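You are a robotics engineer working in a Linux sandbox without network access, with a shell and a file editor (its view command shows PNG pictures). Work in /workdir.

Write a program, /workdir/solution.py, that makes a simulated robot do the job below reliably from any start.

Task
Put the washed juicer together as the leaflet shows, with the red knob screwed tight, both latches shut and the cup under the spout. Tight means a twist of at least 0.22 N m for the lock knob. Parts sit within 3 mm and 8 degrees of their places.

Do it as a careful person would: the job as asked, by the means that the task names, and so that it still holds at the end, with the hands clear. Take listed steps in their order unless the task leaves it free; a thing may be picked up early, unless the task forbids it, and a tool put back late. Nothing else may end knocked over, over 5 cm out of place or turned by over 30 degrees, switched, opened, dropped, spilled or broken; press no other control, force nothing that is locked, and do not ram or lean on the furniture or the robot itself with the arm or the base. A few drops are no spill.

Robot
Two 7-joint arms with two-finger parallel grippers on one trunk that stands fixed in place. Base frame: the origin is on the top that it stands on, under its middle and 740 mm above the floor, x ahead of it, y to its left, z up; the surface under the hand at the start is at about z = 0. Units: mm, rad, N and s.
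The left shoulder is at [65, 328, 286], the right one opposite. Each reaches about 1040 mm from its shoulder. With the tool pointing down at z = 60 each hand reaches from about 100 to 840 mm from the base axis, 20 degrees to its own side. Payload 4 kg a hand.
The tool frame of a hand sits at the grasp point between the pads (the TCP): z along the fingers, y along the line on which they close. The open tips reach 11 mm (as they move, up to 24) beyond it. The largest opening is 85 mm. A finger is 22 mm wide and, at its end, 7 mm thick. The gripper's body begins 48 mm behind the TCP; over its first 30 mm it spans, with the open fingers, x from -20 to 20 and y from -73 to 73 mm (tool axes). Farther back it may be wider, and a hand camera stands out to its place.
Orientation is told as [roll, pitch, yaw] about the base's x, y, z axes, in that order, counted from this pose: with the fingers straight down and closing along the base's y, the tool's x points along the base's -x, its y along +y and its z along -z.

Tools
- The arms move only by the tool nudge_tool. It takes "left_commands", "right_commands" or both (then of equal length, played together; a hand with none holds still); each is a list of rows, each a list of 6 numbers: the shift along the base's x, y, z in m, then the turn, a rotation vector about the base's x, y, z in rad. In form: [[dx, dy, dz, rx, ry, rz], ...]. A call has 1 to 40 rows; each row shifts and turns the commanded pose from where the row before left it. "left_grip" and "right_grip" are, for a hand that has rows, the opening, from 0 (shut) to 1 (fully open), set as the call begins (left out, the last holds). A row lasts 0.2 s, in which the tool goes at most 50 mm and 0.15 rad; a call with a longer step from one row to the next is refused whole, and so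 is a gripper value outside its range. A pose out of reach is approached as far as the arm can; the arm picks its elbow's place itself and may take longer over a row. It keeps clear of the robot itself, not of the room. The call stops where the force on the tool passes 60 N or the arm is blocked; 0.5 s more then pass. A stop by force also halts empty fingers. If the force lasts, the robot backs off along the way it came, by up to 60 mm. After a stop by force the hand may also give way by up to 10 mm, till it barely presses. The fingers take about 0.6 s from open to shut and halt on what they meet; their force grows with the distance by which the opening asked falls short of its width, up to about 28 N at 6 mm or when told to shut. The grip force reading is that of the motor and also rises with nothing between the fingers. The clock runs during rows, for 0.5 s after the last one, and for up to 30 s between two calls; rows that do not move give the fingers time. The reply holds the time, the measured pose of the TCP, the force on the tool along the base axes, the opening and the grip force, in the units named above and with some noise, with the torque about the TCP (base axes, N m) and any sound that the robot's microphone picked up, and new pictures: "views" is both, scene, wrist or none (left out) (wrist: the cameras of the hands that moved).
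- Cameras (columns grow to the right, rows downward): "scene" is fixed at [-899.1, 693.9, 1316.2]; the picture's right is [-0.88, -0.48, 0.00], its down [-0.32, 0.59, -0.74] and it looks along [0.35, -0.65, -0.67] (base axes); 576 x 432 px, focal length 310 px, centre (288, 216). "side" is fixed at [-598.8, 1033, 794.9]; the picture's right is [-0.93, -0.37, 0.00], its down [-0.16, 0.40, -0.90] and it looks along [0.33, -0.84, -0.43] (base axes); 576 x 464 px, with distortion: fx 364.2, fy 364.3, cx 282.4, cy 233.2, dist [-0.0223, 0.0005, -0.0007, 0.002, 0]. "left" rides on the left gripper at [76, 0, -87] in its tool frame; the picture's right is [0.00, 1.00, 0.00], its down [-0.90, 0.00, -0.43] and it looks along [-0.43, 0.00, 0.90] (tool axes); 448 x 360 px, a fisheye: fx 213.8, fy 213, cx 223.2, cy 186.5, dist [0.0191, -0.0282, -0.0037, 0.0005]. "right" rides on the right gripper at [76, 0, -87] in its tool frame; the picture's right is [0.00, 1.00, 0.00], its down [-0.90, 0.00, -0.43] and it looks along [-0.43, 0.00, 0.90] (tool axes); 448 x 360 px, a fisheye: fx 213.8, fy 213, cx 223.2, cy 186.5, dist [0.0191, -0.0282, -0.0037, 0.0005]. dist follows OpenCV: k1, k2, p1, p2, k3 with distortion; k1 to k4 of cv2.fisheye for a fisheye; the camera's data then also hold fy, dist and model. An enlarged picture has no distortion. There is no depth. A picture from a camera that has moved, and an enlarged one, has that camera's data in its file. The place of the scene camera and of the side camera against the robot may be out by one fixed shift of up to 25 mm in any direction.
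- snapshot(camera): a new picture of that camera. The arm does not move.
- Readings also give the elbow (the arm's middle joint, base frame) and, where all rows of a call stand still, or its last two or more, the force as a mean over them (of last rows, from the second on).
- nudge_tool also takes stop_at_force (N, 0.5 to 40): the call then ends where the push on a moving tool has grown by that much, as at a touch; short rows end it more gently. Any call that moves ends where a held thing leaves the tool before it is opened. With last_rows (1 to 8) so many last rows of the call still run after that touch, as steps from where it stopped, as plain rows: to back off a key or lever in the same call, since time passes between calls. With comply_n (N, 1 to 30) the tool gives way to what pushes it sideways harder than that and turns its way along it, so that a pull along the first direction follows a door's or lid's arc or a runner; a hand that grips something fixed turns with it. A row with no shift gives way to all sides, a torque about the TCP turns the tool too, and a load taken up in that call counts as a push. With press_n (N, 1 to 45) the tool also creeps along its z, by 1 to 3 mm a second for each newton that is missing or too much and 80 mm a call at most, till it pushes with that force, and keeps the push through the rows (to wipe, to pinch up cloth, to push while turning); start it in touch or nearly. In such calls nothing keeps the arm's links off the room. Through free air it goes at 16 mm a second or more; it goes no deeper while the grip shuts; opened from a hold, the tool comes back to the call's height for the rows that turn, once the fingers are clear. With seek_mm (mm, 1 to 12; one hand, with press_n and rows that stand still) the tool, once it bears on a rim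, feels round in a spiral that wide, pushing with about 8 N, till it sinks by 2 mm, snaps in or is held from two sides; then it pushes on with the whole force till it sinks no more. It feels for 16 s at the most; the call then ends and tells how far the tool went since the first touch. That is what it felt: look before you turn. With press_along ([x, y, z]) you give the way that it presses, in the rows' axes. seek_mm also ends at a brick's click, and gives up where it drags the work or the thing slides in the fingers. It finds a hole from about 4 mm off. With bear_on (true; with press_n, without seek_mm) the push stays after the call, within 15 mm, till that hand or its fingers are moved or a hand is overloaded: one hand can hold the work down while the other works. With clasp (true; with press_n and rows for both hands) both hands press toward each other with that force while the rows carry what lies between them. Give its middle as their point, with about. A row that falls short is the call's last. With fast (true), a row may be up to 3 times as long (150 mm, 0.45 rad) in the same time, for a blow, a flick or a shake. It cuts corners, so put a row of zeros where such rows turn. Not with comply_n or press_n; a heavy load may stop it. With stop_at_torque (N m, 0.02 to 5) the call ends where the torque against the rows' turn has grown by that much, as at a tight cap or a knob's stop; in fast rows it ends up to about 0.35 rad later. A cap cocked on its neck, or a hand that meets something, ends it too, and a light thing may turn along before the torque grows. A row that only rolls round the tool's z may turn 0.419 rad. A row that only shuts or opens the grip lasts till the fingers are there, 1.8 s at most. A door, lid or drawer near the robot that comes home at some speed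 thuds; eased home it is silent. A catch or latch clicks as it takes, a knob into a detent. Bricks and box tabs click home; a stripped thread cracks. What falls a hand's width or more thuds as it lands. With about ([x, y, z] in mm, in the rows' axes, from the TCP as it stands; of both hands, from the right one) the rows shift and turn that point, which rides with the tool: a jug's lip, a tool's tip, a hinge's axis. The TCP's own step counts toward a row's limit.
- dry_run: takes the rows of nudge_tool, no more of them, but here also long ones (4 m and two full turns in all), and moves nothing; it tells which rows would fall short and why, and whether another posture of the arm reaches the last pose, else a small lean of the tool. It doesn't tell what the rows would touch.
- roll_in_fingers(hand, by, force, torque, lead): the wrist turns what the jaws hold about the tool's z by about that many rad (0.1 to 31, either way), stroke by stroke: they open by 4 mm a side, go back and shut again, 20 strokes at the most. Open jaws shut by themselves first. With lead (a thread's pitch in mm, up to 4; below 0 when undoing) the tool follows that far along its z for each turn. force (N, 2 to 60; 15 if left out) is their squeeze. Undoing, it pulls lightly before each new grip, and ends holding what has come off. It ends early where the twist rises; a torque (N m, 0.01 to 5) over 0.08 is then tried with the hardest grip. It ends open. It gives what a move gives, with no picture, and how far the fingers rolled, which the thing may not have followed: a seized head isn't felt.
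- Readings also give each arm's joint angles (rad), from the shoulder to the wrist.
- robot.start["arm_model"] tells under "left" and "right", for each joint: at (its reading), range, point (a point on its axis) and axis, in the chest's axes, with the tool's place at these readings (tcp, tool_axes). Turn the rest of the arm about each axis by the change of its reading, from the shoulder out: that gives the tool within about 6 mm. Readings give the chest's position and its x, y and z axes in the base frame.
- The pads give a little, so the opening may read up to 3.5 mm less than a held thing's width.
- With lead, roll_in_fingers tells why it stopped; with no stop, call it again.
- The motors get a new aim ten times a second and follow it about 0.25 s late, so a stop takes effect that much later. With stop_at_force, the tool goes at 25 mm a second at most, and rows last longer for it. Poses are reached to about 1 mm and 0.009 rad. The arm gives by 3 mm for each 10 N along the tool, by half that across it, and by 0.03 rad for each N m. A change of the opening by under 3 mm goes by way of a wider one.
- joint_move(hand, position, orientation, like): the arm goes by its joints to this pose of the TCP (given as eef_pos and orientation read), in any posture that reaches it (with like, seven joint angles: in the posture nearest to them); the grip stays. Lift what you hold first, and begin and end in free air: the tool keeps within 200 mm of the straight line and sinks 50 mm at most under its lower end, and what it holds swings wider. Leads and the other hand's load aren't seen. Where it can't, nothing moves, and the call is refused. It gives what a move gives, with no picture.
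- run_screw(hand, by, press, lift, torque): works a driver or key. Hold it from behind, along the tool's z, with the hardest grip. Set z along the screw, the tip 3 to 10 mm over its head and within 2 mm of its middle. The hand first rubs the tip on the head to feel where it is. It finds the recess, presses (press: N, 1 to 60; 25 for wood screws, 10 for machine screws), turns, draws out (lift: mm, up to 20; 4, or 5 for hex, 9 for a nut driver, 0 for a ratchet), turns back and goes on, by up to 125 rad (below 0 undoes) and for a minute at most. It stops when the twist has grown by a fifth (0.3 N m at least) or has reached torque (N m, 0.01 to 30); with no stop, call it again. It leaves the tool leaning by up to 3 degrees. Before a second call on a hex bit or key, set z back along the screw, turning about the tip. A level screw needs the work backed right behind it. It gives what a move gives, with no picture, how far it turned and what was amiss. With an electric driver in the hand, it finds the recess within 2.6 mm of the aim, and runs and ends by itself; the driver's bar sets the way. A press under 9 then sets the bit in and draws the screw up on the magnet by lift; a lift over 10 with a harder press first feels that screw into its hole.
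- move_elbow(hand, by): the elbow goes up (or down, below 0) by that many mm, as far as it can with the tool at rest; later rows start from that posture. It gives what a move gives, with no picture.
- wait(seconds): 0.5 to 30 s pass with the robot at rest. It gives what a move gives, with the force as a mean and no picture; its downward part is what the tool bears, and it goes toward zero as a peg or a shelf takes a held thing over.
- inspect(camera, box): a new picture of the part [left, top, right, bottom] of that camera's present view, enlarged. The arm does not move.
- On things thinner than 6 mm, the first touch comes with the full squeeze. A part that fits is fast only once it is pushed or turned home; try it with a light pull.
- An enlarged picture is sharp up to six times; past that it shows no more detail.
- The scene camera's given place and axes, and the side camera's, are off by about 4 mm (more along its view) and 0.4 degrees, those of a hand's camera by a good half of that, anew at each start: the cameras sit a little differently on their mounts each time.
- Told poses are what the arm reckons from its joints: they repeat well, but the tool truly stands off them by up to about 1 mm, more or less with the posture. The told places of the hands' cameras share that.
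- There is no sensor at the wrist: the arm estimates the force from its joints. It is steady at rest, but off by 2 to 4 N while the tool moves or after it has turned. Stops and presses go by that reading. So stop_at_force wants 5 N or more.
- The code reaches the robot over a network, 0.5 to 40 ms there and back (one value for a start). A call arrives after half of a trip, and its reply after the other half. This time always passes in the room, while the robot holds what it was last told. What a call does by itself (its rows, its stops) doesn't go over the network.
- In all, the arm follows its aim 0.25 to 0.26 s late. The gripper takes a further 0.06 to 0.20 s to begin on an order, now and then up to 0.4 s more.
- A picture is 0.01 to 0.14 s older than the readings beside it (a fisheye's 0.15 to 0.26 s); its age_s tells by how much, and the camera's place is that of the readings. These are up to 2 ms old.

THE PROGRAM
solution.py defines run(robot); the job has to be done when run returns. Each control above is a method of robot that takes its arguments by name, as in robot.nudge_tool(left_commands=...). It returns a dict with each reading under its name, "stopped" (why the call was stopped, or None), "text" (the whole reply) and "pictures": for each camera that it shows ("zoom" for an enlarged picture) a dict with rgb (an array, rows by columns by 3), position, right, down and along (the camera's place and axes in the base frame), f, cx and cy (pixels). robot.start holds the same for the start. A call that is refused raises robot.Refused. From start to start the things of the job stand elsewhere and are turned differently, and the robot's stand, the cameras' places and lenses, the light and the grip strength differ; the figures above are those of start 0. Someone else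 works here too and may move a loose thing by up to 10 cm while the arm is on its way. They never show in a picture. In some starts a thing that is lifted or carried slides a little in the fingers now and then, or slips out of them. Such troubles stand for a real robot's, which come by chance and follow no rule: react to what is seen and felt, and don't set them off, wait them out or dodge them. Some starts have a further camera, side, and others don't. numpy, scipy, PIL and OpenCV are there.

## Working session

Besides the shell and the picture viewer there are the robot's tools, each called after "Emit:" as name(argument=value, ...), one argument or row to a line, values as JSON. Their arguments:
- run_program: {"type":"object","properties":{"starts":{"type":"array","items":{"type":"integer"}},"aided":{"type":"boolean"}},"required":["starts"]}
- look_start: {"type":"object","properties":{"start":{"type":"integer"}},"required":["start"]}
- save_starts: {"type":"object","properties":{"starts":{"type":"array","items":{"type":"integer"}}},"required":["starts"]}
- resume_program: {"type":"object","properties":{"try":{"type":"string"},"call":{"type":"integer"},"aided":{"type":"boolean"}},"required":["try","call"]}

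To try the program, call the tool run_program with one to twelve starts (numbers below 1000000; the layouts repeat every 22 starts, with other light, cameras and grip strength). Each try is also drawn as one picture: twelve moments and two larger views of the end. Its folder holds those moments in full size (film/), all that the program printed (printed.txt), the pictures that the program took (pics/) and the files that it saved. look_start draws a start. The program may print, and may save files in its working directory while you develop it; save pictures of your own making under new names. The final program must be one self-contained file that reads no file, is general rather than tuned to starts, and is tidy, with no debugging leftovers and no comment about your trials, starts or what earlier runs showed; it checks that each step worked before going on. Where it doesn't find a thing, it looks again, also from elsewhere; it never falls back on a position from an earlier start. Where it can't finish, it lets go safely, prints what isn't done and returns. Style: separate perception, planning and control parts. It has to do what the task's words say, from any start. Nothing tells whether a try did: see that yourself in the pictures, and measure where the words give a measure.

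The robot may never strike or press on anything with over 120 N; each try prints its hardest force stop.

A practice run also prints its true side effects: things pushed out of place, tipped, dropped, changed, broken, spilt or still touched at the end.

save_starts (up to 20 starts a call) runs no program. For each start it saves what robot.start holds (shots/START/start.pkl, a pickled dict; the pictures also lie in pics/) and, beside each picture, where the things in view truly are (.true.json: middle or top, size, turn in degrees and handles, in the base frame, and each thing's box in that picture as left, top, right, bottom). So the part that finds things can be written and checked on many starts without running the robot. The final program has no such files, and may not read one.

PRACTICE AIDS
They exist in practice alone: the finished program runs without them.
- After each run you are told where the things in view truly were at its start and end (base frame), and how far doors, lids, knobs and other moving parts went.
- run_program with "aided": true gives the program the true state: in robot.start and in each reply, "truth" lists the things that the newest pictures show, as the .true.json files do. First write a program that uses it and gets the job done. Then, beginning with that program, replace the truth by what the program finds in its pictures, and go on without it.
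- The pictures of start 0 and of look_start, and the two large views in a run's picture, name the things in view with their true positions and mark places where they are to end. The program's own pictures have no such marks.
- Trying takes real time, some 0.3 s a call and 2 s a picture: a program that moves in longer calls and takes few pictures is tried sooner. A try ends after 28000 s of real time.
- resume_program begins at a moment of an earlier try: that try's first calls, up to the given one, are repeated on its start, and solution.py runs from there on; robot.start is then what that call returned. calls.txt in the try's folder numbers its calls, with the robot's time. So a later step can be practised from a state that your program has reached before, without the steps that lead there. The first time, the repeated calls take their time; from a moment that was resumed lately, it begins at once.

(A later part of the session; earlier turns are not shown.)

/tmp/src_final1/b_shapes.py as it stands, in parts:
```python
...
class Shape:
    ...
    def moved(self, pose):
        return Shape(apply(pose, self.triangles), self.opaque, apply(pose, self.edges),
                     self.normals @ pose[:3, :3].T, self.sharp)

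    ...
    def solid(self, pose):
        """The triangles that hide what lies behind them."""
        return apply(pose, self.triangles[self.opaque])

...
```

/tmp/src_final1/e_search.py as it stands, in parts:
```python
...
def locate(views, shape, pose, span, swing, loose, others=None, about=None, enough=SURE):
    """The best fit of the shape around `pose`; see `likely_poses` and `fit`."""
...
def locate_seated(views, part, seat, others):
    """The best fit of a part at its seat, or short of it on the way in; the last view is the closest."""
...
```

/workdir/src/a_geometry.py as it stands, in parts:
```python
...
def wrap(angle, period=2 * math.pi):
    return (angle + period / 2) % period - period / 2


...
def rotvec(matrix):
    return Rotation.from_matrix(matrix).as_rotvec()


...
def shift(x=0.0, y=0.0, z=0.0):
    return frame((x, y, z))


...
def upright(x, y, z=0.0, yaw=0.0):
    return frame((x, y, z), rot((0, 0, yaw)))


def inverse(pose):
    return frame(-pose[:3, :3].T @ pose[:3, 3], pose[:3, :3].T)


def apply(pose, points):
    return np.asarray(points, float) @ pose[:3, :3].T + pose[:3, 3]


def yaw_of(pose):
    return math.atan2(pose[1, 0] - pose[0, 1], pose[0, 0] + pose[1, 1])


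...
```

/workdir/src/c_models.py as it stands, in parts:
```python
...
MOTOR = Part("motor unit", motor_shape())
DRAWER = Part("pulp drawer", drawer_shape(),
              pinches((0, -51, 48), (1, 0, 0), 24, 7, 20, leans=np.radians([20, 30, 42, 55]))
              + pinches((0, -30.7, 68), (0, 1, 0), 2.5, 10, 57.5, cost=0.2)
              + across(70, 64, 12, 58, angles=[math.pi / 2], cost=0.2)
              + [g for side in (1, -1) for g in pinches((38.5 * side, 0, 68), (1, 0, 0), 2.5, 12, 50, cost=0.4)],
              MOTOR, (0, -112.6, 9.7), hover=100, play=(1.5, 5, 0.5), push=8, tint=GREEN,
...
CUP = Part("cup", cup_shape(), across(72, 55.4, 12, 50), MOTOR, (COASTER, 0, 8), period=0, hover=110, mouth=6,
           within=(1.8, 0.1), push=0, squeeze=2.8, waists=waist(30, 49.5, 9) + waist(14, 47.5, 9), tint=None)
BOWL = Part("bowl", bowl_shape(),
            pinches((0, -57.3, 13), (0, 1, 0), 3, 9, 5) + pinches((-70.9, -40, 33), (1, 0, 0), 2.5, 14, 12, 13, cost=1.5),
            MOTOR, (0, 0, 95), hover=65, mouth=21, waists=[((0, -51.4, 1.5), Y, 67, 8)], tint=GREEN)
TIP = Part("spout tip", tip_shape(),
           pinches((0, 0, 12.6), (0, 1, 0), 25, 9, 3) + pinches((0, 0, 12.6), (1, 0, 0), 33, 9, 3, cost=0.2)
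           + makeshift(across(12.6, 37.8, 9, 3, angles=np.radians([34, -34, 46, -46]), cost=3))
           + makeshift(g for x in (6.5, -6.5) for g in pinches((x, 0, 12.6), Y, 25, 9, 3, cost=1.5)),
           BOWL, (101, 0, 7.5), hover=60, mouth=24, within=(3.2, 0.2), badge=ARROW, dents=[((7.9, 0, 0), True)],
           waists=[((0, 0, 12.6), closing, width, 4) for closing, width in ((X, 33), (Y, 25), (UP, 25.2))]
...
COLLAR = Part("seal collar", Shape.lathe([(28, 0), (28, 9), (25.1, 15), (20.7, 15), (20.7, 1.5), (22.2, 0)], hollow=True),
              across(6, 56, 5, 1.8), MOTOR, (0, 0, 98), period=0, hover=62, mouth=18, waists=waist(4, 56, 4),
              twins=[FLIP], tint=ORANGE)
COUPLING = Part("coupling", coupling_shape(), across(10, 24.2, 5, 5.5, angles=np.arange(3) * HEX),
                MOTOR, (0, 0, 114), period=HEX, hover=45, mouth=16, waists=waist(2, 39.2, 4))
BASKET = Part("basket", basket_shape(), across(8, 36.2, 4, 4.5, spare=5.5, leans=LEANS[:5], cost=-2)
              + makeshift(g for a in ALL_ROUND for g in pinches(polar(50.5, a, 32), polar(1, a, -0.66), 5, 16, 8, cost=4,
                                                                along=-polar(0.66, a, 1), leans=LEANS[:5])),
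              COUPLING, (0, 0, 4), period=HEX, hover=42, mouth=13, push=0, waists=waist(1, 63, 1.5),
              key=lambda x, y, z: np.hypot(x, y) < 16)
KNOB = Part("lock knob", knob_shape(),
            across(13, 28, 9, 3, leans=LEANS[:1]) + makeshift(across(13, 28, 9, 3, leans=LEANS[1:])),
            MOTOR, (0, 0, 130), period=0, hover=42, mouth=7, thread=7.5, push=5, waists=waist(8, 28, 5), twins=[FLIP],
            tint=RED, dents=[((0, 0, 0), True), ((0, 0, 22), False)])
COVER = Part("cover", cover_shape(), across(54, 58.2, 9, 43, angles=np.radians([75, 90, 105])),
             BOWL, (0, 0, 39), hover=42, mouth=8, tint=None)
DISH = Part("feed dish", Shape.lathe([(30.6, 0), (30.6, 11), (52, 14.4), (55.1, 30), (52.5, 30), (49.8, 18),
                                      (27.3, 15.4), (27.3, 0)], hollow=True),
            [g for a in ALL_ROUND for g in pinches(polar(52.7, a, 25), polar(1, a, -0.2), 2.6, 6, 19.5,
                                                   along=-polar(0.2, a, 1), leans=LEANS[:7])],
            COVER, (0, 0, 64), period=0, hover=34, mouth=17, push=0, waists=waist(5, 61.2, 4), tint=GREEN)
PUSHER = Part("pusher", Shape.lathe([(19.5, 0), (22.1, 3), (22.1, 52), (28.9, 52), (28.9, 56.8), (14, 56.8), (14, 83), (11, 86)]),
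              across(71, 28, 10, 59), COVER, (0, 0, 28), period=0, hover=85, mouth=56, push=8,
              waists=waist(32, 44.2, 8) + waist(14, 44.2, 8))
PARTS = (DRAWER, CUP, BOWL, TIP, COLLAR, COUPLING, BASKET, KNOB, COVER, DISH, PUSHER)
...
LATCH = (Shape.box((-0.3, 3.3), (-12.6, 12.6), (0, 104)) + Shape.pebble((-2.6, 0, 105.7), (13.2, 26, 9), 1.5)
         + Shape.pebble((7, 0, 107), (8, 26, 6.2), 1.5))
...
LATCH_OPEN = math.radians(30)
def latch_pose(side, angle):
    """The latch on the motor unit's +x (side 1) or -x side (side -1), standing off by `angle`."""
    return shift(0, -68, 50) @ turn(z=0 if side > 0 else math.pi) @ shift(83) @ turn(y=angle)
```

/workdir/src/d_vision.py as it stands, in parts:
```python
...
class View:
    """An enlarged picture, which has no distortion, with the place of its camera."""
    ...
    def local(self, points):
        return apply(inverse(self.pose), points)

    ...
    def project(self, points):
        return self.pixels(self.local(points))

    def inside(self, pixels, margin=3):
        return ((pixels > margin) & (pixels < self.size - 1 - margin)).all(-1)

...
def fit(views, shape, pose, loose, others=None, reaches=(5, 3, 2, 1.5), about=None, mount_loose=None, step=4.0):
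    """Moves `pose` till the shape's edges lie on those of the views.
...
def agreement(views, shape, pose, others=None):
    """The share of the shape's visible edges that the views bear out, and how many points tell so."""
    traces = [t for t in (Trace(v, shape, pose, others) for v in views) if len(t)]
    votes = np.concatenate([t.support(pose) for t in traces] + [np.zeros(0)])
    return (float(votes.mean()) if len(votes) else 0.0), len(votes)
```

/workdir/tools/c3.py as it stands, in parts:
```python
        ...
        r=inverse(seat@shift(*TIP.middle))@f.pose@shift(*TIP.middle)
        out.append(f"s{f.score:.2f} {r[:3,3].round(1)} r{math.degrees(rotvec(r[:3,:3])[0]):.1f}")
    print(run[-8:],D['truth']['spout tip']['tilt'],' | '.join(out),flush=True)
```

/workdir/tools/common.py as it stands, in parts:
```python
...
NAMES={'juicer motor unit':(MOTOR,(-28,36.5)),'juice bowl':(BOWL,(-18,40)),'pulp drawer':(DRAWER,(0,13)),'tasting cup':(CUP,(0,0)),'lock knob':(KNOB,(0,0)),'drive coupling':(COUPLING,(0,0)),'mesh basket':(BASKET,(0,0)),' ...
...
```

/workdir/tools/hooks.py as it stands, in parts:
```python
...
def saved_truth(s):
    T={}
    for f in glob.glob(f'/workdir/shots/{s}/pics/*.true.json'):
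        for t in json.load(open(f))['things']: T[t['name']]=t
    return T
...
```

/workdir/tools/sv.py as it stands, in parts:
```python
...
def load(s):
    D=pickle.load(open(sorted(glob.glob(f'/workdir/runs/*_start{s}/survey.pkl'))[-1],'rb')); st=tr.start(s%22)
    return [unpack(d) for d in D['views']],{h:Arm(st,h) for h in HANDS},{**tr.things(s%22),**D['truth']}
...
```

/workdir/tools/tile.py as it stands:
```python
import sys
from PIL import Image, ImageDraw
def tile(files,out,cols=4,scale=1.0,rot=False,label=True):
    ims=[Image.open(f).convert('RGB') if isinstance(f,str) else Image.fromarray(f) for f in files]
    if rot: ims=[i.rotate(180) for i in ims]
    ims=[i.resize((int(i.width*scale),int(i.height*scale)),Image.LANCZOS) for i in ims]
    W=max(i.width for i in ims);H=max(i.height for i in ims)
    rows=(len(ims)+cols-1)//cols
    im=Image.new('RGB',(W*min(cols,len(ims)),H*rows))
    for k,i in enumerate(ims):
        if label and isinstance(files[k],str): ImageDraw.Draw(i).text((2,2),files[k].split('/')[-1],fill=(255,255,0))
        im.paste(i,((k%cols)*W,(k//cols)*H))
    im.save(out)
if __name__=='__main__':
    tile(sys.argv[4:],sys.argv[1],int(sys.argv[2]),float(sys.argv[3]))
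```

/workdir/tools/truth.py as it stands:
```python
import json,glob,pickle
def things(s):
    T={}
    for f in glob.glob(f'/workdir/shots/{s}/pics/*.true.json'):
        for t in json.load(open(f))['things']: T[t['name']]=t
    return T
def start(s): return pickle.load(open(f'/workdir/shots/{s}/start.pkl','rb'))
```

View /workdir/runs/033_start146/film.png

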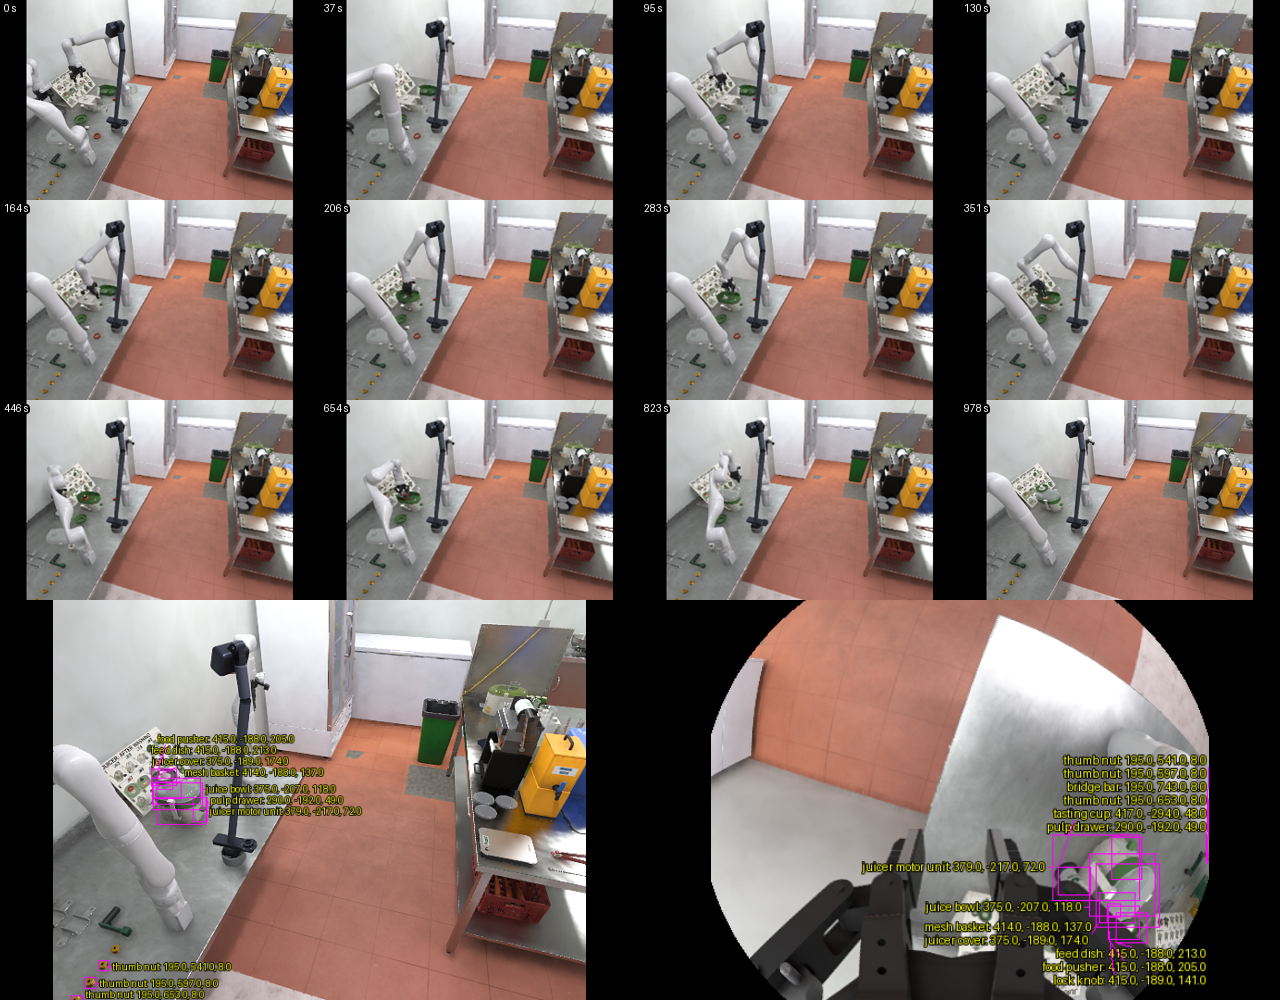

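```bash
cd /workdir/tools; export OMP_NUM_THREADS=1; cat > end2.py <<'E'
"""end2.py file: rows 'start motor drawer bowl collar coupling basket cover dish pusher tip cup knob', each x,y,z,yaw"""
from common import *
ORDER=[MOTOR,DRAWER,BOWL,COLLAR,COUPLING,BASKET,COVER,DISH,PUSHER,TIP,CUP,KNOB]
H={MOTOR:144,DRAWER:78.3,BOWL:45,COLLAR:15,COUPLING:16,BASKET:38,COVER:80,DISH:30,PUSHER:86,TIP:25.2,CUP:80.5,KNOB:22}
OFF={p:o for p,o in NAMES.values()}
for l in open(sys.argv[1]):
    w=l.split(); T={p:np.array(x.split(','),float) for p,x in zip(ORDER,w[1:]) if x!='-'}
    pose={p:upright(*t[:3],math.radians(t[3]))@shift(*OFF[p],-H[p]/2) for p,t in T.items()}
    M=pose[MOTOR]; P={MOTOR:M}; out=[]
    for p in PARTS:
        P[p]=P[p.mate]@p.seat
        if p not in T: continue
        ref=T.get(COUPLING,T[MOTOR])[3] if p is BASKET else T[MOTOR][3]
        out.append((np.linalg.norm(pose[p][:3,3]-P[p][:3,3]),abs(math.degrees(wrap(math.radians(T[p][3]-ref),p.period))) if p.period else 0,p.name))
    a=max(out); b=max(out,key=lambda o:o[1]); print(w[0],f'worst {a[0]:.1f} mm {a[2]:12} worst turn {b[1]:.0f} deg {b[2]:12}',len(out),'parts')
E
cat > /tmp/e033.txt <<'E'
146 379,-217,72,-89 290,-192,49,-89 375,-207,118,-89 415,-189,106,-168 414,-188,122,91 414,-188,137,-149 375,-189,174,-89 415,-188,213,-46 415,-188,205,29 417,-289,114,-89 417,-294,48,-69 415,-189,141,-69
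147 324,-333,72,-97 239,-295,49,-98 322,-323,118,-97 363,-311,106,-30 - 364,-311,137,23 324,-305,174,-97 364,-309,213,-125 363,-310,205,-102 351,-411,114,-97 350,-418,48,-104 363,-311,141,-116
148 375,-419,72,-95 289,-383,49,-95 373,-409,118,-95 414,-395,106,-26 414,-395,122,145 414,-395,137,25 374,-391,174,-95 415,-395,213,-124 415,-394,205,-131 406,-495,114,-95 405,-500,48,109 414,-395,141,66
149 368,-233,72,-86 278,-211,49,-86 364,-223,118,-86 403,-203,106,90 403,-203,122,-26 403,-204,137,-86 363,-205,174,-85 404,-202,213,-114 404,-202,205,-64 410,-303,114,-86 410,-309,48,-23 403,-203,141,-177
150 328,-277,72,-172 344,-184,49,-171 337,-272,118,-171 361,-309,106,151 360,-309,122,69 360,-310,137,128 355,-269,174,-171 361,-310,213,7 361,-309,205,92 261,-324,114,-172 254,-324,48,-63 361,-309,141,-90
151 340,-330,72,-96 254,-296,49,-95 337,-320,118,-95 379,-306,106,-88 379,-306,122,24 380,-307,137,144 339,-302,174,-95 380,-307,213,-171 379,-306,205,-132 370,-406,114,-95 370,-413,48,-5 379,-306,141,-134
152 372,-431,72,-176 393,-341,49,-176 382,-427,118,-176 402,-466,106,-120 403,-466,122,-56 403,-466,137,-116 400,-425,174,-176 403,-465,213,123 402,-465,205,144 302,-473,114,-176 297,-473,48,-148 402,-466,141,163
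153 395,-686,72,-98 311,-647,49,-98 393,-675,118,-98 434,-663,106,-89 435,-663,122,142 434,-662,137,-38 395,-657,174,-97 434,-663,213,37 434,-662,205,18 421,-763,114,-98 420,-770,48,-126 435,-663,141,-130
154 361,-184,72,-89 272,-158,49,-89 358,-174,118,-89 398,-155,106,-44 398,-155,122,31 397,-155,137,91 358,-156,174,-89 398,-155,213,-125 398,-156,205,-147 399,-257,114,-90 399,-262,48,-33 397,-155,141,-23
155 356,-219,72,91 446,-246,49,91 360,-229,118,91 321,-248,106,-163 320,-248,122,-28 320,-249,137,92 361,-247,174,91 321,-249,213,-128 322,-248,205,133 318,-147,114,91 318,-140,48,125 320,-248,141,50
156 366,-289,72,-90 277,-260,49,-90 362,-279,118,-90 403,-261,106,141 402,-260,122,31 403,-260,137,31 362,-260,174,-90 403,-260,213,-115 402,-260,205,119 402,-362,114,-90 402,-367,48,120 402,-261,141,75
157 410,-242,72,89 499,-272,49,89 414,-252,118,89 374,-270,106,63 374,-269,122,-31 374,-269,137,-91 414,-270,174,90 374,-269,213,-119 375,-270,205,-132 375,-169,114,90 375,-164,48,-4 373,-269,141,134
E
timeout 100 python3 end2.py /tmp/e033.txt; cd ..; for s in $(seq 146 157); do echo $s $(grep -c roll_in runs/033_start$s/calls.txt) "$(cat runs/033_start$s/printed.txt | tr '\n' ' ' | cut -c1-150)"; done
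python3 - <<'E'
import sys,glob; sys.path.insert(0,'/workdir/tools')
from tile import tile
F=[sorted(glob.glob(f'/workdir/runs/033_start{s}/pics/*_zoom.png'))[-1] for s in range(146,158)]
tile(F,'/workdir/view/a.png',4,0.7)
E
```

```text
146 worst 1.6 mm pulp drawer  worst turn 0 deg coupling     11 parts
147 worst 2.2 mm cup          worst turn 1 deg pulp drawer  10 parts
148 worst 1.5 mm spout tip    worst turn 0 deg coupling     11 parts
149 worst 1.6 mm pusher       worst turn 1 deg cover        11 parts
150 worst 1.3 mm spout tip    worst turn 1 deg coupling     11 parts
151 worst 3.0 mm pulp drawer  worst turn 1 deg pulp drawer  11 parts
152 worst 1.3 mm cup          worst turn 0 deg coupling     11 parts
153 worst 1.7 mm basket       worst turn 1 deg cover        11 parts
154 worst 1.3 mm spout tip    worst turn 1 deg spout tip    11 parts
155 worst 2.0 mm pusher       worst turn 1 deg coupling     11 parts
156 worst 1.2 mm spout tip    worst turn 1 deg coupling     11 parts
157 worst 2.1 mm pusher       worst turn 1 deg spout tip    11 parts
146 4 Trying again: the basket slipped out of the fingers. Trying again: the cover slipped out of the fingers. 
147 4 Trying again: the pulp drawer slipped out of the fingers. 
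148 4 
149 4 Trying again: the pulp drawer slipped out of the fingers. 
150 5 
151 4 
152 4 Trying again: the bowl slipped out of the fingers. Trying again: the feed dish slipped out of the fingers. 
153 4 Trying again: the pulp drawer is not where it was. Trying again: the bowl slipped out of the fingers. 
154 4 Trying again: the pusher slipped out of the fingers. 
155 4 
156 4 Trying again: the fingers missed the pusher. 
157 5 
```

View /workdir/view/a.png

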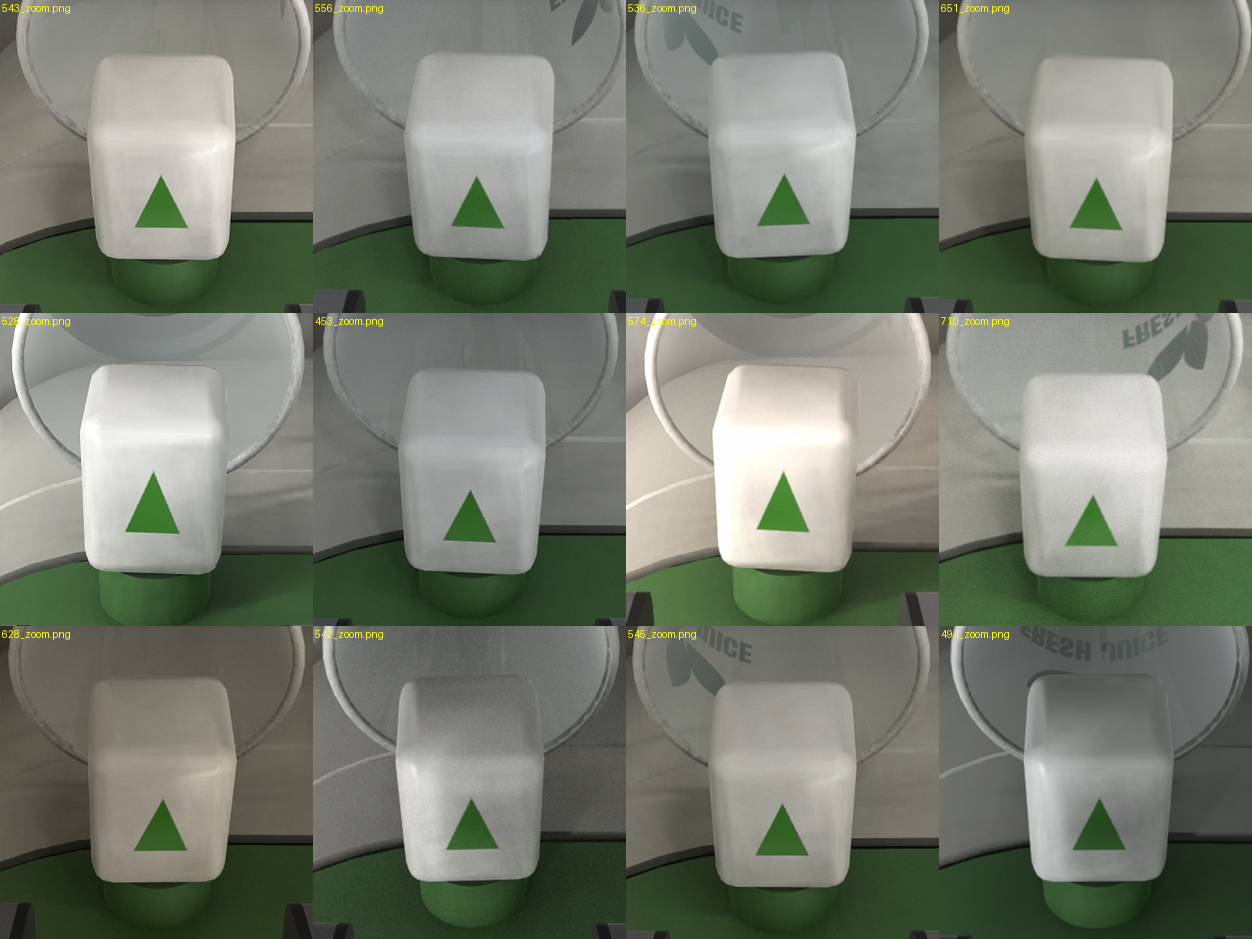

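```bash
cd /workdir/tools; export OMP_NUM_THREADS=1; cat > end3.py <<'E'
from common import *
OFF={p:o for p,o in NAMES.values()}
rng=np.random.default_rng(0); np.set_printoptions(precision=1,suppress=True)
for l in open(sys.argv[1]):
    w=l.split(); m,d,b,_,c=[np.array(x.split(','),float) if x!='-' else None for x in w[1:6]]; k=np.array(w[12].split(','),float); E=[]
    for _ in range(3000):
        u=rng.uniform(-.5,.5,(2,4))*(1,1,0,1); mm=m+u[0]; dd=d+u[1]
        M=upright(*mm[:2],0,math.radians(mm[3]))@shift(*OFF[MOTOR])
        if np.abs(M[:2,3]-k[:2]).max()>0.9: continue
        E.append((inverse(M@DRAWER.seat)@upright(*dd[:3],math.radians(dd[3]))@shift(*OFF[DRAWER],-39.15))[:3,3])
    E=np.array(E); n=np.linalg.norm(E,axis=1); print(w[0],E.mean(0),'dist',np.percentile(n,(5,50,95)))
E
timeout 200 python3 end3.py /tmp/e033.txt; timeout 100 python3 endst.py '0[23]*' | cut -c1-200 | tail -12; cd ..; sed -n 28,75p runs/033_start151/calls.txt | tr '\n' ';' | cut -c1-1500
```

```text
146 [1.4 0.5 0.1] dist [0.8 1.6 2.5]
147 [0.9 0.1 0.1] dist [0.4 1.  1.6]
148 [-0.4  0.2  0.1] dist [0.2 0.7 1.5]
149 [-0.2  0.8  0.1] dist [0.4 1.  1.6]
150 [-1.  -0.7  0.1] dist [0.7 1.4 2.1]
151 [3.  0.  0.1] dist [2.1 3.  3.9]
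152 [0.8 0.7 0.2] dist [0.5 1.2 2. ]
153 [1.1 0.5 0.1] dist [0.5 1.3 2.1]
154 [0.5 0.6 0.1] dist [0.3 0.9 1.6]
155 [-0.6 -0.4  0.1] dist [0.3 0.9 1.6]
156 [-1.   0.2  0.1] dist [0.4 1.1 2. ]
157 [-0.4 -0.4  0.1] dist [0.3 0.8 1.5]
030_start105 unfinished
032_start135 unfinished
032_start136 unfinished
032_start137 unfinished
032_start138 unfinished
032_start139 unfinished
032_start140 unfinished
032_start141 unfinished
032_start142 unfinished
032_start143 unfinished
032_start144 unfinished
032_start145 unfinished
28 41.8 s inspect;29 41.9 s inspect;30 44.4 s joint_move;31 45.1 s nudge_tool;32 45.1 s inspect;33 45.2 s inspect;34 47.0 s joint_move;35 47.8 s nudge_tool;36 47.8 s inspect;37 47.9 s inspect;38 83.1 s joint_move;39 84.3 s joint_move;40 85.0 s nudge_tool;41 85.0 s inspect;42 85.1 s inspect;43 91.9 s joint_move;44 92.6 s nudge_tool;45 92.7 s inspect;46 92.7 s inspect;47 99.5 s joint_move;48 100.3 s nudge_tool;49 100.3 s inspect;50 100.3 s inspect;51 107.9 s joint_move;52 109.1 s nudge_tool;53 109.1 s inspect;54 109.2 s inspect;55 110.7 s nudge_tool;56 110.8 s inspect;57 113.3 s nudge_tool;58 114.4 s nudge_tool;59 116.3 s nudge_tool;60 116.4 s inspect;61 122.6 s joint_move;62 124.9 s joint_move;63 124.9 s inspect;64 125.5 s inspect;65 125.5 s inspect;66 127.5 s nudge_tool;67 132.2 s nudge_tool;68 133.0 s nudge_tool;69 133.7 s nudge_tool;70 139.8 s nudge_tool;71 141.3 s nudge_tool;72 142.7 s nudge_tool;73 144.0 s nudge_tool;74 145.2 s nudge_tool;75 145.2 s inspect;Traceback (most recent call last):
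  File "/workdir/tools/endst.py", line 6, in <module>
    L=[l for l in open(d+'/log.txt') if l.startswith('TRUTH')]
                  ~~~~^^^^^^^^^^^^^^
FileNotFoundError: [Errno 2] No such file or directory: '/workdir/runs/033_start146/log.txt'
```

```bash
cd /workdir/tools; timeout 100 python3 - <<'E'
from common import *
import glob,json
rows=[]
for s in range(22):
    T=saved_truth(s)
    for n,t in T.items():
        if n in NAMES and t['centre'][0]<70: rows.append((t['centre'][0],t['centre'][1],n,s))
for r in sorted(rows)[:25]: print(r)
E
grep -h "check pulp drawer" ../runs/0[23]*/log.txt | cut -c1-200 | tail -30
```

```text
[97 t179 c56] check pulp drawer #13 at[ 485.48 -273.56    8.94] s0.80 n821 err[-0.64 -0.76 -1.02] yaw-0.3 tilt0.2/0 age0 [-1.96 -0.28 -0.13] 1.904 0.004
[77 t159 c52] check pulp drawer #8 at[348.5  -76.65   8.36] s0.73 n807 err[-0.5  -1.44 -1.59] yaw-0.8 tilt0.4/0 age0 [ 1.57 -0.7  -0.52] 1.543 0.006
[115 t208 c56] check pulp drawer #14 at[ 299.83 -275.31   10.29] s0.80 n903 err[0.48 0.05 0.5 ] yaw-0.0 tilt1.0/0 age0 [-0.58 -1.   -0.45] 0.625 0.017
[111 t218 c61] check pulp drawer #14 at[ 267.81 -172.75    8.56] s0.79 n802 err[-1.    1.27 -1.37] yaw0.2 tilt0.4/0 age0 [ 0.5  -0.03 -0.75] 0.975 0.006
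[77 t149 c71] check pulp drawer #8 at[ 249.14 -299.76    9.26] s0.74 n796 err[-1.28 -1.44 -0.62] yaw-0.5 tilt1.1/0 age0 [ 1.72 -0.93 -0.31] 1.118 0.021
[111 t215 c97] check pulp drawer #14 at[ 289.47 -209.49    8.03] s0.78 n823 err[-0.95  1.28 -1.8 ] yaw0.3 tilt0.9/0 age0 [ 0.51 -0.91 -0.74] 1.109 0.016
[77 t156 c91] check pulp drawer #8 at[ 284.4  -157.55    8.44] s0.79 n769 err[-0.36 -1.39 -1.48] yaw-0.6 tilt0.5/0 age0 [-0.46 -0.55 -0.68] 1.072 0.013
[78 t158 c70] check pulp drawer #8 at[ 434.49 -244.96    8.81] s0.76 n704 err[ 0.75  1.72 -0.95] yaw-0.1 tilt1.3/0 age0 [ 0.2  -0.71 -0.43] 0.473 0.025
[98 t181 c93] check pulp drawer #13 at[ 485.94 -270.45    9.64] s0.74 n891 err[-0.31  1.26 -0.27] yaw0.1 tilt0.4/0 age0 [-0.24 -0.33  0.13] 0.406 0.007
[149 t322 c124] check pulp drawer #18 at[ 272.33 -279.08    9.3 ] s0.78 n802 err[-1.37 -2.46 -0.63] yaw-0.3 tilt0.4/0 age0 [ 0.49  0.26 -0.64] 0.944 0.007
[79 t165 c71] check pulp drawer #8 at[346.5  -76.38   9.26] s0.75 n885 err[-1.38 -1.13 -0.67] yaw-0.7 tilt0.3/0 age0 [ 0.15 -0.12 -0.18] 0.146 0.007
[149 t286 c137] check pulp drawer #28 at[ 289.34 -369.9     8.78] s0.83 n674 err[-0.57  1.52 -1.2 ] yaw-0.3 tilt0.2/0 age0 [ 0.04 -0.15 -0.86] 0.840 0.006
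[78 t158 c88] check pulp drawer #8 at[ 445.09 -116.53    9.93] s0.83 n742 err[-0.2   2.23  0.  ] yaw-0.1 tilt0.3/0 age0 [ 0.55 -0.49 -0.24] 0.602 0.006
[138 t301 c125] check pulp drawer #20 at[ 300.59 -279.53    9.43] s0.79 n905 err[ 0.89 -1.88 -0.48] yaw-0.2 tilt0.5/0 age0 [ 1.84 -0.46 -0.47] 1.718 0.009
[79 t158 c70] check pulp drawer #8 at[ 241.18 -149.7     9.64] s0.80 n740 err[ 0.15 -1.67 -0.37] yaw-0.5 tilt0.8/0 age0 [ 0.64 -0.09 -0.14] 1.194 0.014
[114 t224 c69] check pulp drawer #14 at[ 267.28 -172.62    8.93] s0.73 n889 err[-1.4   0.44 -0.97] yaw0.4 tilt0.5/0 age0 [ 0.44 -0.47  0.39] 0.756 0.009
[102 t228 c116] check pulp drawer #17 at[ 357.02 -275.57   10.7 ] s0.67 n893 err[-0.13 -0.43  0.68] yaw0.2 tilt0.1/0 age0 [-1.85  0.1   1.19] 2.025 0.010
[77 t157 c61] check pulp drawer #8 at[ 421.26 -165.11   11.81] s0.73 n1097 err[-0.28  0.8   2.13] yaw-0.2 tilt2.3/0 age0 [ 0.91 -1.98  0.99] 1.629 0.041
[73 t146 c75] check pulp drawer #8 at[ 356.53 -199.31   10.18] s0.55 n1029 err[-1.41  0.24  0.01] yaw0.2 tilt0.8/0 age0 [ 0.13 -0.39  0.15] 0.934 0.013
[75 t153 c65] check pulp drawer #8 at[ 301.02 -191.46    9.7 ] s0.77 n828 err[-0.33  0.49 -0.09] yaw0.1 tilt1.0/0 age0 [-0.07 -2.02  0.77] 1.705 0.017
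[257 t549 c311] check pulp drawer #34 at[ 250.44 -297.62   12.59] s0.71 n915 err[-0.63 -0.82  2.85] yaw0.1 tilt1.2/0 age0 [ 0.82 -1.89  1.27] 1.979 0.021
[74 t150 c47] check pulp drawer #8 at[ 300.57 -384.22    9.71] s0.83 n791 err[-0.95  0.48 -0.14] yaw0.7 tilt0.8/0 age0 [-0.18 -1.22  0.22] 0.856 0.014
[115 t216 c64] check pulp drawer #16 at[ 289.32 -207.84    9.82] s0.74 n887 err[-1.24  1.18 -0.05] yaw-0.1 tilt0.6/0 age0 [-0.88 -0.86  0.52] 1.098 0.011
[147 t326 c137] check pulp drawer #34 at[ 343.11 -197.27   10.81] s0.73 n909 err[-0.13  0.64  0.78] yaw0.5 tilt0.5/0 age0 [0.1  0.05 1.41] 1.459 0.010
[82 t153 c60] check pulp drawer #8 at[ 267.16 -296.49   10.57] s0.77 n787 err[0.33 1.   0.59] yaw0.4 tilt0.4/0 age0 [ 0.59 -0.19  0.87] 0.960 0.007
[170 t355 c170] check pulp drawer #43 at[ 397.23 -353.19    8.73] s0.79 n891 err[ 0.22  0.59 -1.21] yaw0.6 tilt0.4/0 age0 [-1.21 -0.5   0.52] 1.195 0.007
[82 t151 c53] check pulp drawer #10 at[ 323.09 -648.54    9.77] s0.77 n895 err[-0.08 -0.87  0.  ] yaw0.4 tilt1.0/0 age0 [ 0.04 -1.04  0.34] 1.098 0.018
[76 t160 c67] check pulp drawer #8 at[ 282.73 -158.25   10.03] s0.72 n832 err[-0.74 -0.29  0.2 ] yaw0.3 tilt0.9/0 age0 [-0.13 -1.39  0.74] 1.583 0.017
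[79 t158 c52] check pulp drawer #8 at[ 434.98 -244.95    9.41] s0.74 n690 err[ 0.92  0.53 -0.26] yaw-1.1 tilt1.9/0 age0 [-1.12 -0.56  0.52] 1.351 0.033
[114 t225 c64] check pulp drawer #14 at[ 290.8  -260.81    8.96] s0.69 n871 err[ 0.4   0.24 -1.17] yaw-0.1 tilt0.6/0 age0 [0.51 0.36 0.02] 0.626 0.010Traceback (most recent call last):
  File "<stdin>", line 5, in <module>
NameError: name 'saved_truth' is not defined
```

```bash
cd /workdir/tools; export OMP_NUM_THREADS=1; ls ../runs/033_start151/pics | grep png | sed -n 30,46p | tr '\n' ' '; sed -n 73,80p ../runs/033_start151/calls.txt; cat ../runs/033_start151/pics/$(ls ../runs/033_start151/pics | grep zoom.json | sed -n 33p) | tr -d ' \n' | cut -c1-600; echo; sed -i 's/    L=\[l for l in open(d+/    if not glob.glob(d+"\/log.txt"): continue\n    L=[l for l in open(d+/' endst.py; timeout 100 python3 endst.py '0[23]*' | grep -v unfinished | cut -c1-200; cat common.py | head -30
```

```text
071_zoom.png 075_zoom.png 076_zoom.png 077_zoom.png 089_zoom.png 090_zoom.png 094_zoom.png 096_zoom.png 101_zoom.png 104_zoom.png 105_zoom.png 106_zoom.png 115_zoom.png 116_zoom.png 121_zoom.png 123_zoom.png 128_zoom.png 73 144.0 s nudge_tool
74 145.2 s nudge_tool
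75 145.2 s inspect
76 145.2 s inspect
77 152.3 s joint_move
78 153.6 s nudge_tool
79 153.7 s inspect
80 155.1 s nudge_tool
{"position":[194.5,-567.7,150.6],"right":[-0.8684,-0.496,-0.0019],"down":[-0.2834,0.4929,0.8227],"along":[-0.4071,0.7149,-0.5686],"f":596.9,"cx":201.0,"cy":293.8,"age_s":0.18}

pulp drawer  39 mean [0.2 0.2 0.3 1.1 0.  0. ] min [-1.5 -1.5  0.3  0.3  0.  -1. ] max [2.2 1.1 0.3 2.6 0.  1. ]
cup          39 mean [0.4 0.  0.  1.7 0.  0. ] min [-1.9 -2.5 -0.   0.4  0.   0. ] max [3.7 1.6 0.  3.8 0.  0. ]
bowl         39 mean [ 0.1 -0.1  0.5  0.8  0.   0.1] min [-1.3 -1.3  0.5  0.5  0.  -1. ] max [1.3 0.7 0.5 1.7 0.  1. ]
spout tip    39 mean [ 0.3 -0.1 -1.   1.4  6.8 -0.1] min [-0.6 -1.8 -1.   1.1  0.  -2. ] max [ 2.   1.7 -1.   2.4  9.   2. ]
seal collar  39 mean [ 0.2 -0.1  0.5  0.9  0.   0. ] min [-1.  -1.   0.5  0.5  0.   0. ] max [1.4 0.8 0.5 1.6 0.  0. ]
coupling     39 mean [ 0.2 -0.   0.   0.7  0.  -0.1] min [-1.  -1.  -0.   0.1  0.  -2. ] max [1.4 1.  0.  1.5 0.  1. ]
basket       39 mean [ 0.1  0.2  0.   1.1  0.  -0. ] min [-1.3 -1.  -0.   0.3  0.  -2. ] max [1.7 1.6 0.  1.8 0.  2. ]
lock knob    39 mean [0.2 0.  0.  0.6 0.  0. ] min [-0.6 -0.8 -0.   0.1  0.   0. ] max [1.4 0.7 0.  1.5 0.  0. ]
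cover        39 mean [ 0.2 -0.1  0.   0.8  0.   0. ] min [-1.1 -1.  -0.   0.1  0.  -1. ] max [1.2 1.  0.  1.4 0.  1. ]
feed dish    39 mean [-0.1  0.2  0.   1.1  0.   0. ] min [-1.6 -2.  -0.   0.3  0.   0. ] max [1.6 1.6 0.  2.6 0.  0. ]
pusher       39 mean [-0.1 -0.1  0.   1.2  0.   0. ] min [-1.6 -2.  -0.   0.3  0.   0. ] max [1.7 1.5 0.  2.1 0.  0. ]
import sys; sys.path[:0]=['/workdir/src','/workdir/tools']
from f_planning import *
import truth as tr
NAMES={'juicer motor unit':(MOTOR,(-28,36.5)),'juice bowl':(BOWL,(-18,40)),'pulp drawer':(DRAWER,(0,13)),'tasting cup':(CUP,(0,0)),'lock knob':(KNOB,(0,0)),'drive coupling':(COUPLING,(0,0)),'mesh basket':(BASKET,(0,0)),'food pusher':(PUSHER,(0,0)),'seal collar':(COLLAR,(0,0)),'feed dish':(DISH,(0,0)),'spout tip':(TIP,(0,0)),'juicer cover':(COVER,(0,40))}
def tpose(t,off=(0,0)): return upright(*t['centre'][:2],t['foot_top_z'][0] if 'foot_top_z' in t else 0,math.radians(t['yaw']))@shift(*off)
def fill(sc,T):
    for n,t in T.items():
        if n in NAMES: sc.put(NAMES[n][0],tpose(t,NAMES[n][1]))
        elif 'leaflet' in n: sc.things[n]=(LEAFLET.shape,tpose(t)); sc.wall=t['centre'][0]+100
    M=sc.pose(MOTOR)
    if 'juicer leaflet' not in sc.things:
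        sc.things['juicer leaflet']=(LEAFLET.shape,upright(M[0,3]+270,M[1,3]-210,0,-math.pi/2)); sc.wall=max(M[0,3]+370,700)
    for s in(1,-1): sc.put_latch(s,LATCH_OPEN)
    sc.mark_out_table(); sc.busy='right'
def scene_of(s):
    st=tr.start(s); sc=Scene({h:Arm(st,h) for h in HANDS}); fill(sc,tr.things(s))
    sc.idle={h:sc.rest_balls(h) for h in HANDS}; return sc
```

```bash
cd /workdir/tools; export OMP_NUM_THREADS=1; cat > dr.py <<'E'
from common import *
import glob,json
from tile import tile
OFF={p:o for p,o in NAMES.values()}; np.set_printoptions(precision=2,suppress=True)
def view(f):
    d=json.load(open(f.replace('.png','.json'))); d['rgb']=cv2.imread(f)[...,::-1].copy(); return View(d)
d='/workdir/runs/033_start151'; Z=sorted(glob.glob(d+'/pics/*_zoom.png')); C=[int(l.split()[0]) for l in open(d+'/calls.txt') if 'inspect' in l]
print(len(Z),len(C)); P=dict(zip(C,Z)); V=[view(P[75]),view(P[76])]
M=upright(340,-330,0,math.radians(-95.5))@shift(*OFF[MOTOR]); sh=MOTOR.shape+LATCH.moved(latch_pose(1,LATCH_OPEN))+LATCH.moved(latch_pose(-1,LATCH_OPEN))
f=locate(V,sh,M,8,0.04,(4,4,1,0.004,0.004,0.03)); print(f.score,f.pose[:3,3],math.degrees(yaw_of(f.pose)))
seat=f.pose@DRAWER.seat; r=locate_seated(V,DRAWER,seat,sh.solid(f.pose)); print(r.score,(inverse(seat)@r.pose@shift(*DRAWER.middle))[:3,3]-DRAWER.middle,(inverse(seat)@r.pose)[:3,3],rotvec((inverse(seat)@r.pose)[:3,:3])*57.3)
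for x in (0,1,2,2.5,3,3.5):
    p=fit(V,DRAWER.shape,seat@shift(x),(0.01,2,0.5,0.003,0.003,0.03),sh.solid(f.pose),(3,2,1.5)); print(x,agreement(V,DRAWER.shape,p,sh.solid(f.pose)))
tile([P[65],P[75],P[76]],'/workdir/view/a.png',3,0.9)
E
timeout 200 python3 dr.py
```

```text
146 146
0.772025017877356 [ 381.61 -305.38    1.6 ] -95.62601502192412
0.7843149558083659 [-0.23 -0.46  1.  ] [ 0.33 -0.4   1.02] [ 0.09 -0.86  0.11]
0 (0.7912261190232852, 779)
1 (0.841334366293084, 778)
2 (0.7245820570842397, 768)
2.5 (0.6527905866236239, 777)
3 (0.5667838093423181, 848)
3.5 (0.6338461316696559, 763)
```

View /workdir/view/a.png

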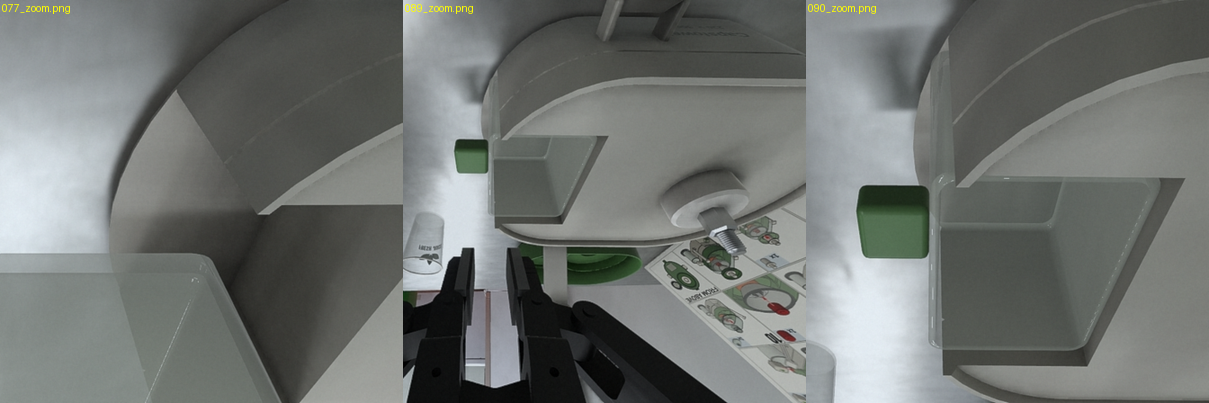

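```bash
cd /workdir/tools; export OMP_NUM_THREADS=1; cat > dr2.py <<'E'
from common import *
import glob,json
OFF={p:o for p,o in NAMES.values()}; np.set_printoptions(precision=2,suppress=True)
def view(f):
    d=json.load(open(f.replace('.png','.json'))); d['rgb']=cv2.imread(f)[...,::-1].copy(); return View(d)
d='/workdir/runs/033_start151'; Z=sorted(glob.glob(d+'/pics/*_zoom.png')); C=[int(l.split()[0]) for l in open(d+'/calls.txt') if 'inspect' in l]
M=upright(340,-330,0,math.radians(-95.5))@shift(*OFF[MOTOR])
for c,z in zip(C,Z):
    if c<75: continue
    v=view(z)
    if not (v.inside(v.project(apply(M,(0,-160,58))),20) and v.inside(v.project(apply(M,(0,0,95))),20)) or v.local(apply(M,(0,-160,58)))[2]<30: continue
    best=None
    for tag,sh in (('motor',MOTOR.shape),('bowl',MOTOR.shape+BOWL.shape.moved(BOWL.seat))):
        f=locate([v],sh,M,6,0.03,(4,4,2,0.006,0.006,0.03))
        if best is None or f.score>best[0].score: best=f,sh,tag
    f,sh,tag=best; seat=f.pose@DRAWER.seat; o=sh.solid(f.pose); R=[]
    for x in (-2,0,2):
        p=fit([v],DRAWER.shape,seat@shift(x),(1.5,1.5,0.1,0.001,0.001,0.02),o,(3,2,1.5)); R.append((*agreement([v],DRAWER.shape,p,o),(inverse(seat)@p)[:3,3]))
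    r=max(R,key=lambda r:r[0]); print(c,tag,f'{f.score:.2f}','eye',apply(inverse(M),v.eye).round(),f'{r[0]:.2f}',r[1],r[2],flush=True)
E
timeout 400 python3 dr2.py
```

```text
75 motor 0.85 eye [-112. -143.  204.] 0.87 246 [ 0.79 -0.61  0.03]
88 motor 0.65 eye [208.  59. 236.] 0.74 93 [ 2.31  1.2  -0.01]
89 motor 0.69 eye [208.  59. 237.] 0.61 72 [ 2.05  0.43 -0.  ]
98 motor 0.59 eye [210.  59. 195.] 0.85 60 [ 2.99  0.06 -0.01]
112 bowl 0.35 eye [ 76. -58. 278.] 0.00 0 [-2.  0.  0.]
113 motor 0.40 eye [ 76. -57. 278.] 0.31 247 [-1.29 -0.7   0.  ]
123 bowl 0.80 eye [ 76. -57. 284.] 0.00 0 [-2.  0.  0.]
124 bowl 0.77 eye [ 76. -57. 284.] 0.00 0 [-2. -0.  0.]
140 motor 0.36 eye [193.   2. 289.] 0.17 161 [ 1.77 -0.64  0.  ]
151 bowl 0.50 eye [159.   0. 301.] 0.00 0 [-2.  0.  0.]
154 bowl 0.51 eye [178.   0. 273.] 0.85 20 [ 2.   -0.15  0.  ]
196 bowl 0.60 eye [ 52.  32. 282.] 0.00 0 [-2.  0.  0.]
204 bowl 0.72 eye [ 50.  32. 289.] 0.00 0 [-2.  0.  0.]
221 bowl 0.64 eye [ 51.  32. 288.] 0.00 0 [-2. -0.  0.]
231 bowl 0.66 eye [ 50.  30. 315.] 0.00 0 [-2.  0.  0.]
249 bowl 0.44 eye [ 52.  31. 288.] 0.00 0 [-2.  0. -0.]
250 motor 0.38 eye [ 52.  31. 288.] 0.20 185 [-0.71  0.58 -0.  ]
259 bowl 0.56 eye [ 51.  29. 318.] 0.00 0 [-2.  0.  0.]
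277 bowl 0.61 eye [ 55.  54. 287.] 0.00 0 [-2.  0. -0.]
291 bowl 0.60 eye [ 63.  42. 321.] 0.00 0 [-2.  0.  0.]
304 bowl 0.50 eye [-72.  20. 329.] 0.00 0 [-2.  0.  0.]
305 bowl 0.44 eye [-71.  20. 329.] 0.00 0 [-2.  0.  0.]
315 bowl 0.41 eye [-71.  21. 358.] 0.00 0 [-2.  0.  0.]
316 bowl 0.49 eye [-71.  21. 358.] 0.00 0 [-2.  0.  0.]
319 motor 0.33 eye [243. -67. 298.] 0.47 146 [ 4.35  0.96 -0.01]
328 motor 0.28 eye [-242.  -67.  298.] 0.39 159 [-1.44  0.98  0.  ]
348 bowl 0.41 eye [ 35.  97. 361.] 0.00 0 [-2.  0.  0.]
349 bowl 0.39 eye [ 35.  97. 361.] 0.00 0 [-2.  0.  0.]
350 bowl 0.38 eye [ 35.  97. 361.] 0.00 0 [-2.  0.  0.]
358 bowl 0.47 eye [ 37. 101. 397.] 0.00 0 [-2.  0.  0.]
359 bowl 0.44 eye [ 37. 101. 397.] 0.00 0 [-2. -0.  0.]
371 motor 0.20 eye [-52.  56. 419.] 0.16 202 [-2.45  0.42 -0.  ]
372 motor 0.36 eye [-52.  56. 419.] 0.14 228 [ 2.23 -0.03  0.  ]
373 bowl 0.31 eye [-52.  56. 419.] 0.00 0 [-2.  0.  0.]
380 bowl 0.38 eye [-53.  54. 406.] 0.00 0 [-2.  0.  0.]
385 bowl 0.37 eye [223.  -1. 239.] 0.74 36 [1.33 0.26 0.  ]
399 bowl 0.38 eye [216.   1. 240.] 0.88 31 [-1.95 -0.42  0.  ]
```

```bash
cd /workdir/tools; timeout 100 python3 - <<'E'
from common import *
rows=[]
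for s in range(22):
    for n,t in tr.things(s).items():
        if n in NAMES and t['centre'][0]<60: rows.append((t['centre'][0],t['centre'][1],n,s))
for r in sorted(rows)[:25]: print(r)
E
```

```text
(-34.0, -448.0, 'pulp drawer', 1)
(-13.0, 106.0, 'food pusher', 11)
(13.0, 96.0, 'food pusher', 10)
(26.0, -112.0, 'seal collar', 15)
(36.0, -584.0, 'tasting cup', 20)
(42.0, -518.0, 'pulp drawer', 0)
(42.0, -448.0, 'lock knob', 15)
(50.0, -233.0, 'spout tip', 15)
(50.0, 214.0, 'food pusher', 1)
(52.0, -201.0, 'tasting cup', 13)
(52.0, -175.0, 'feed dish', 9)
```

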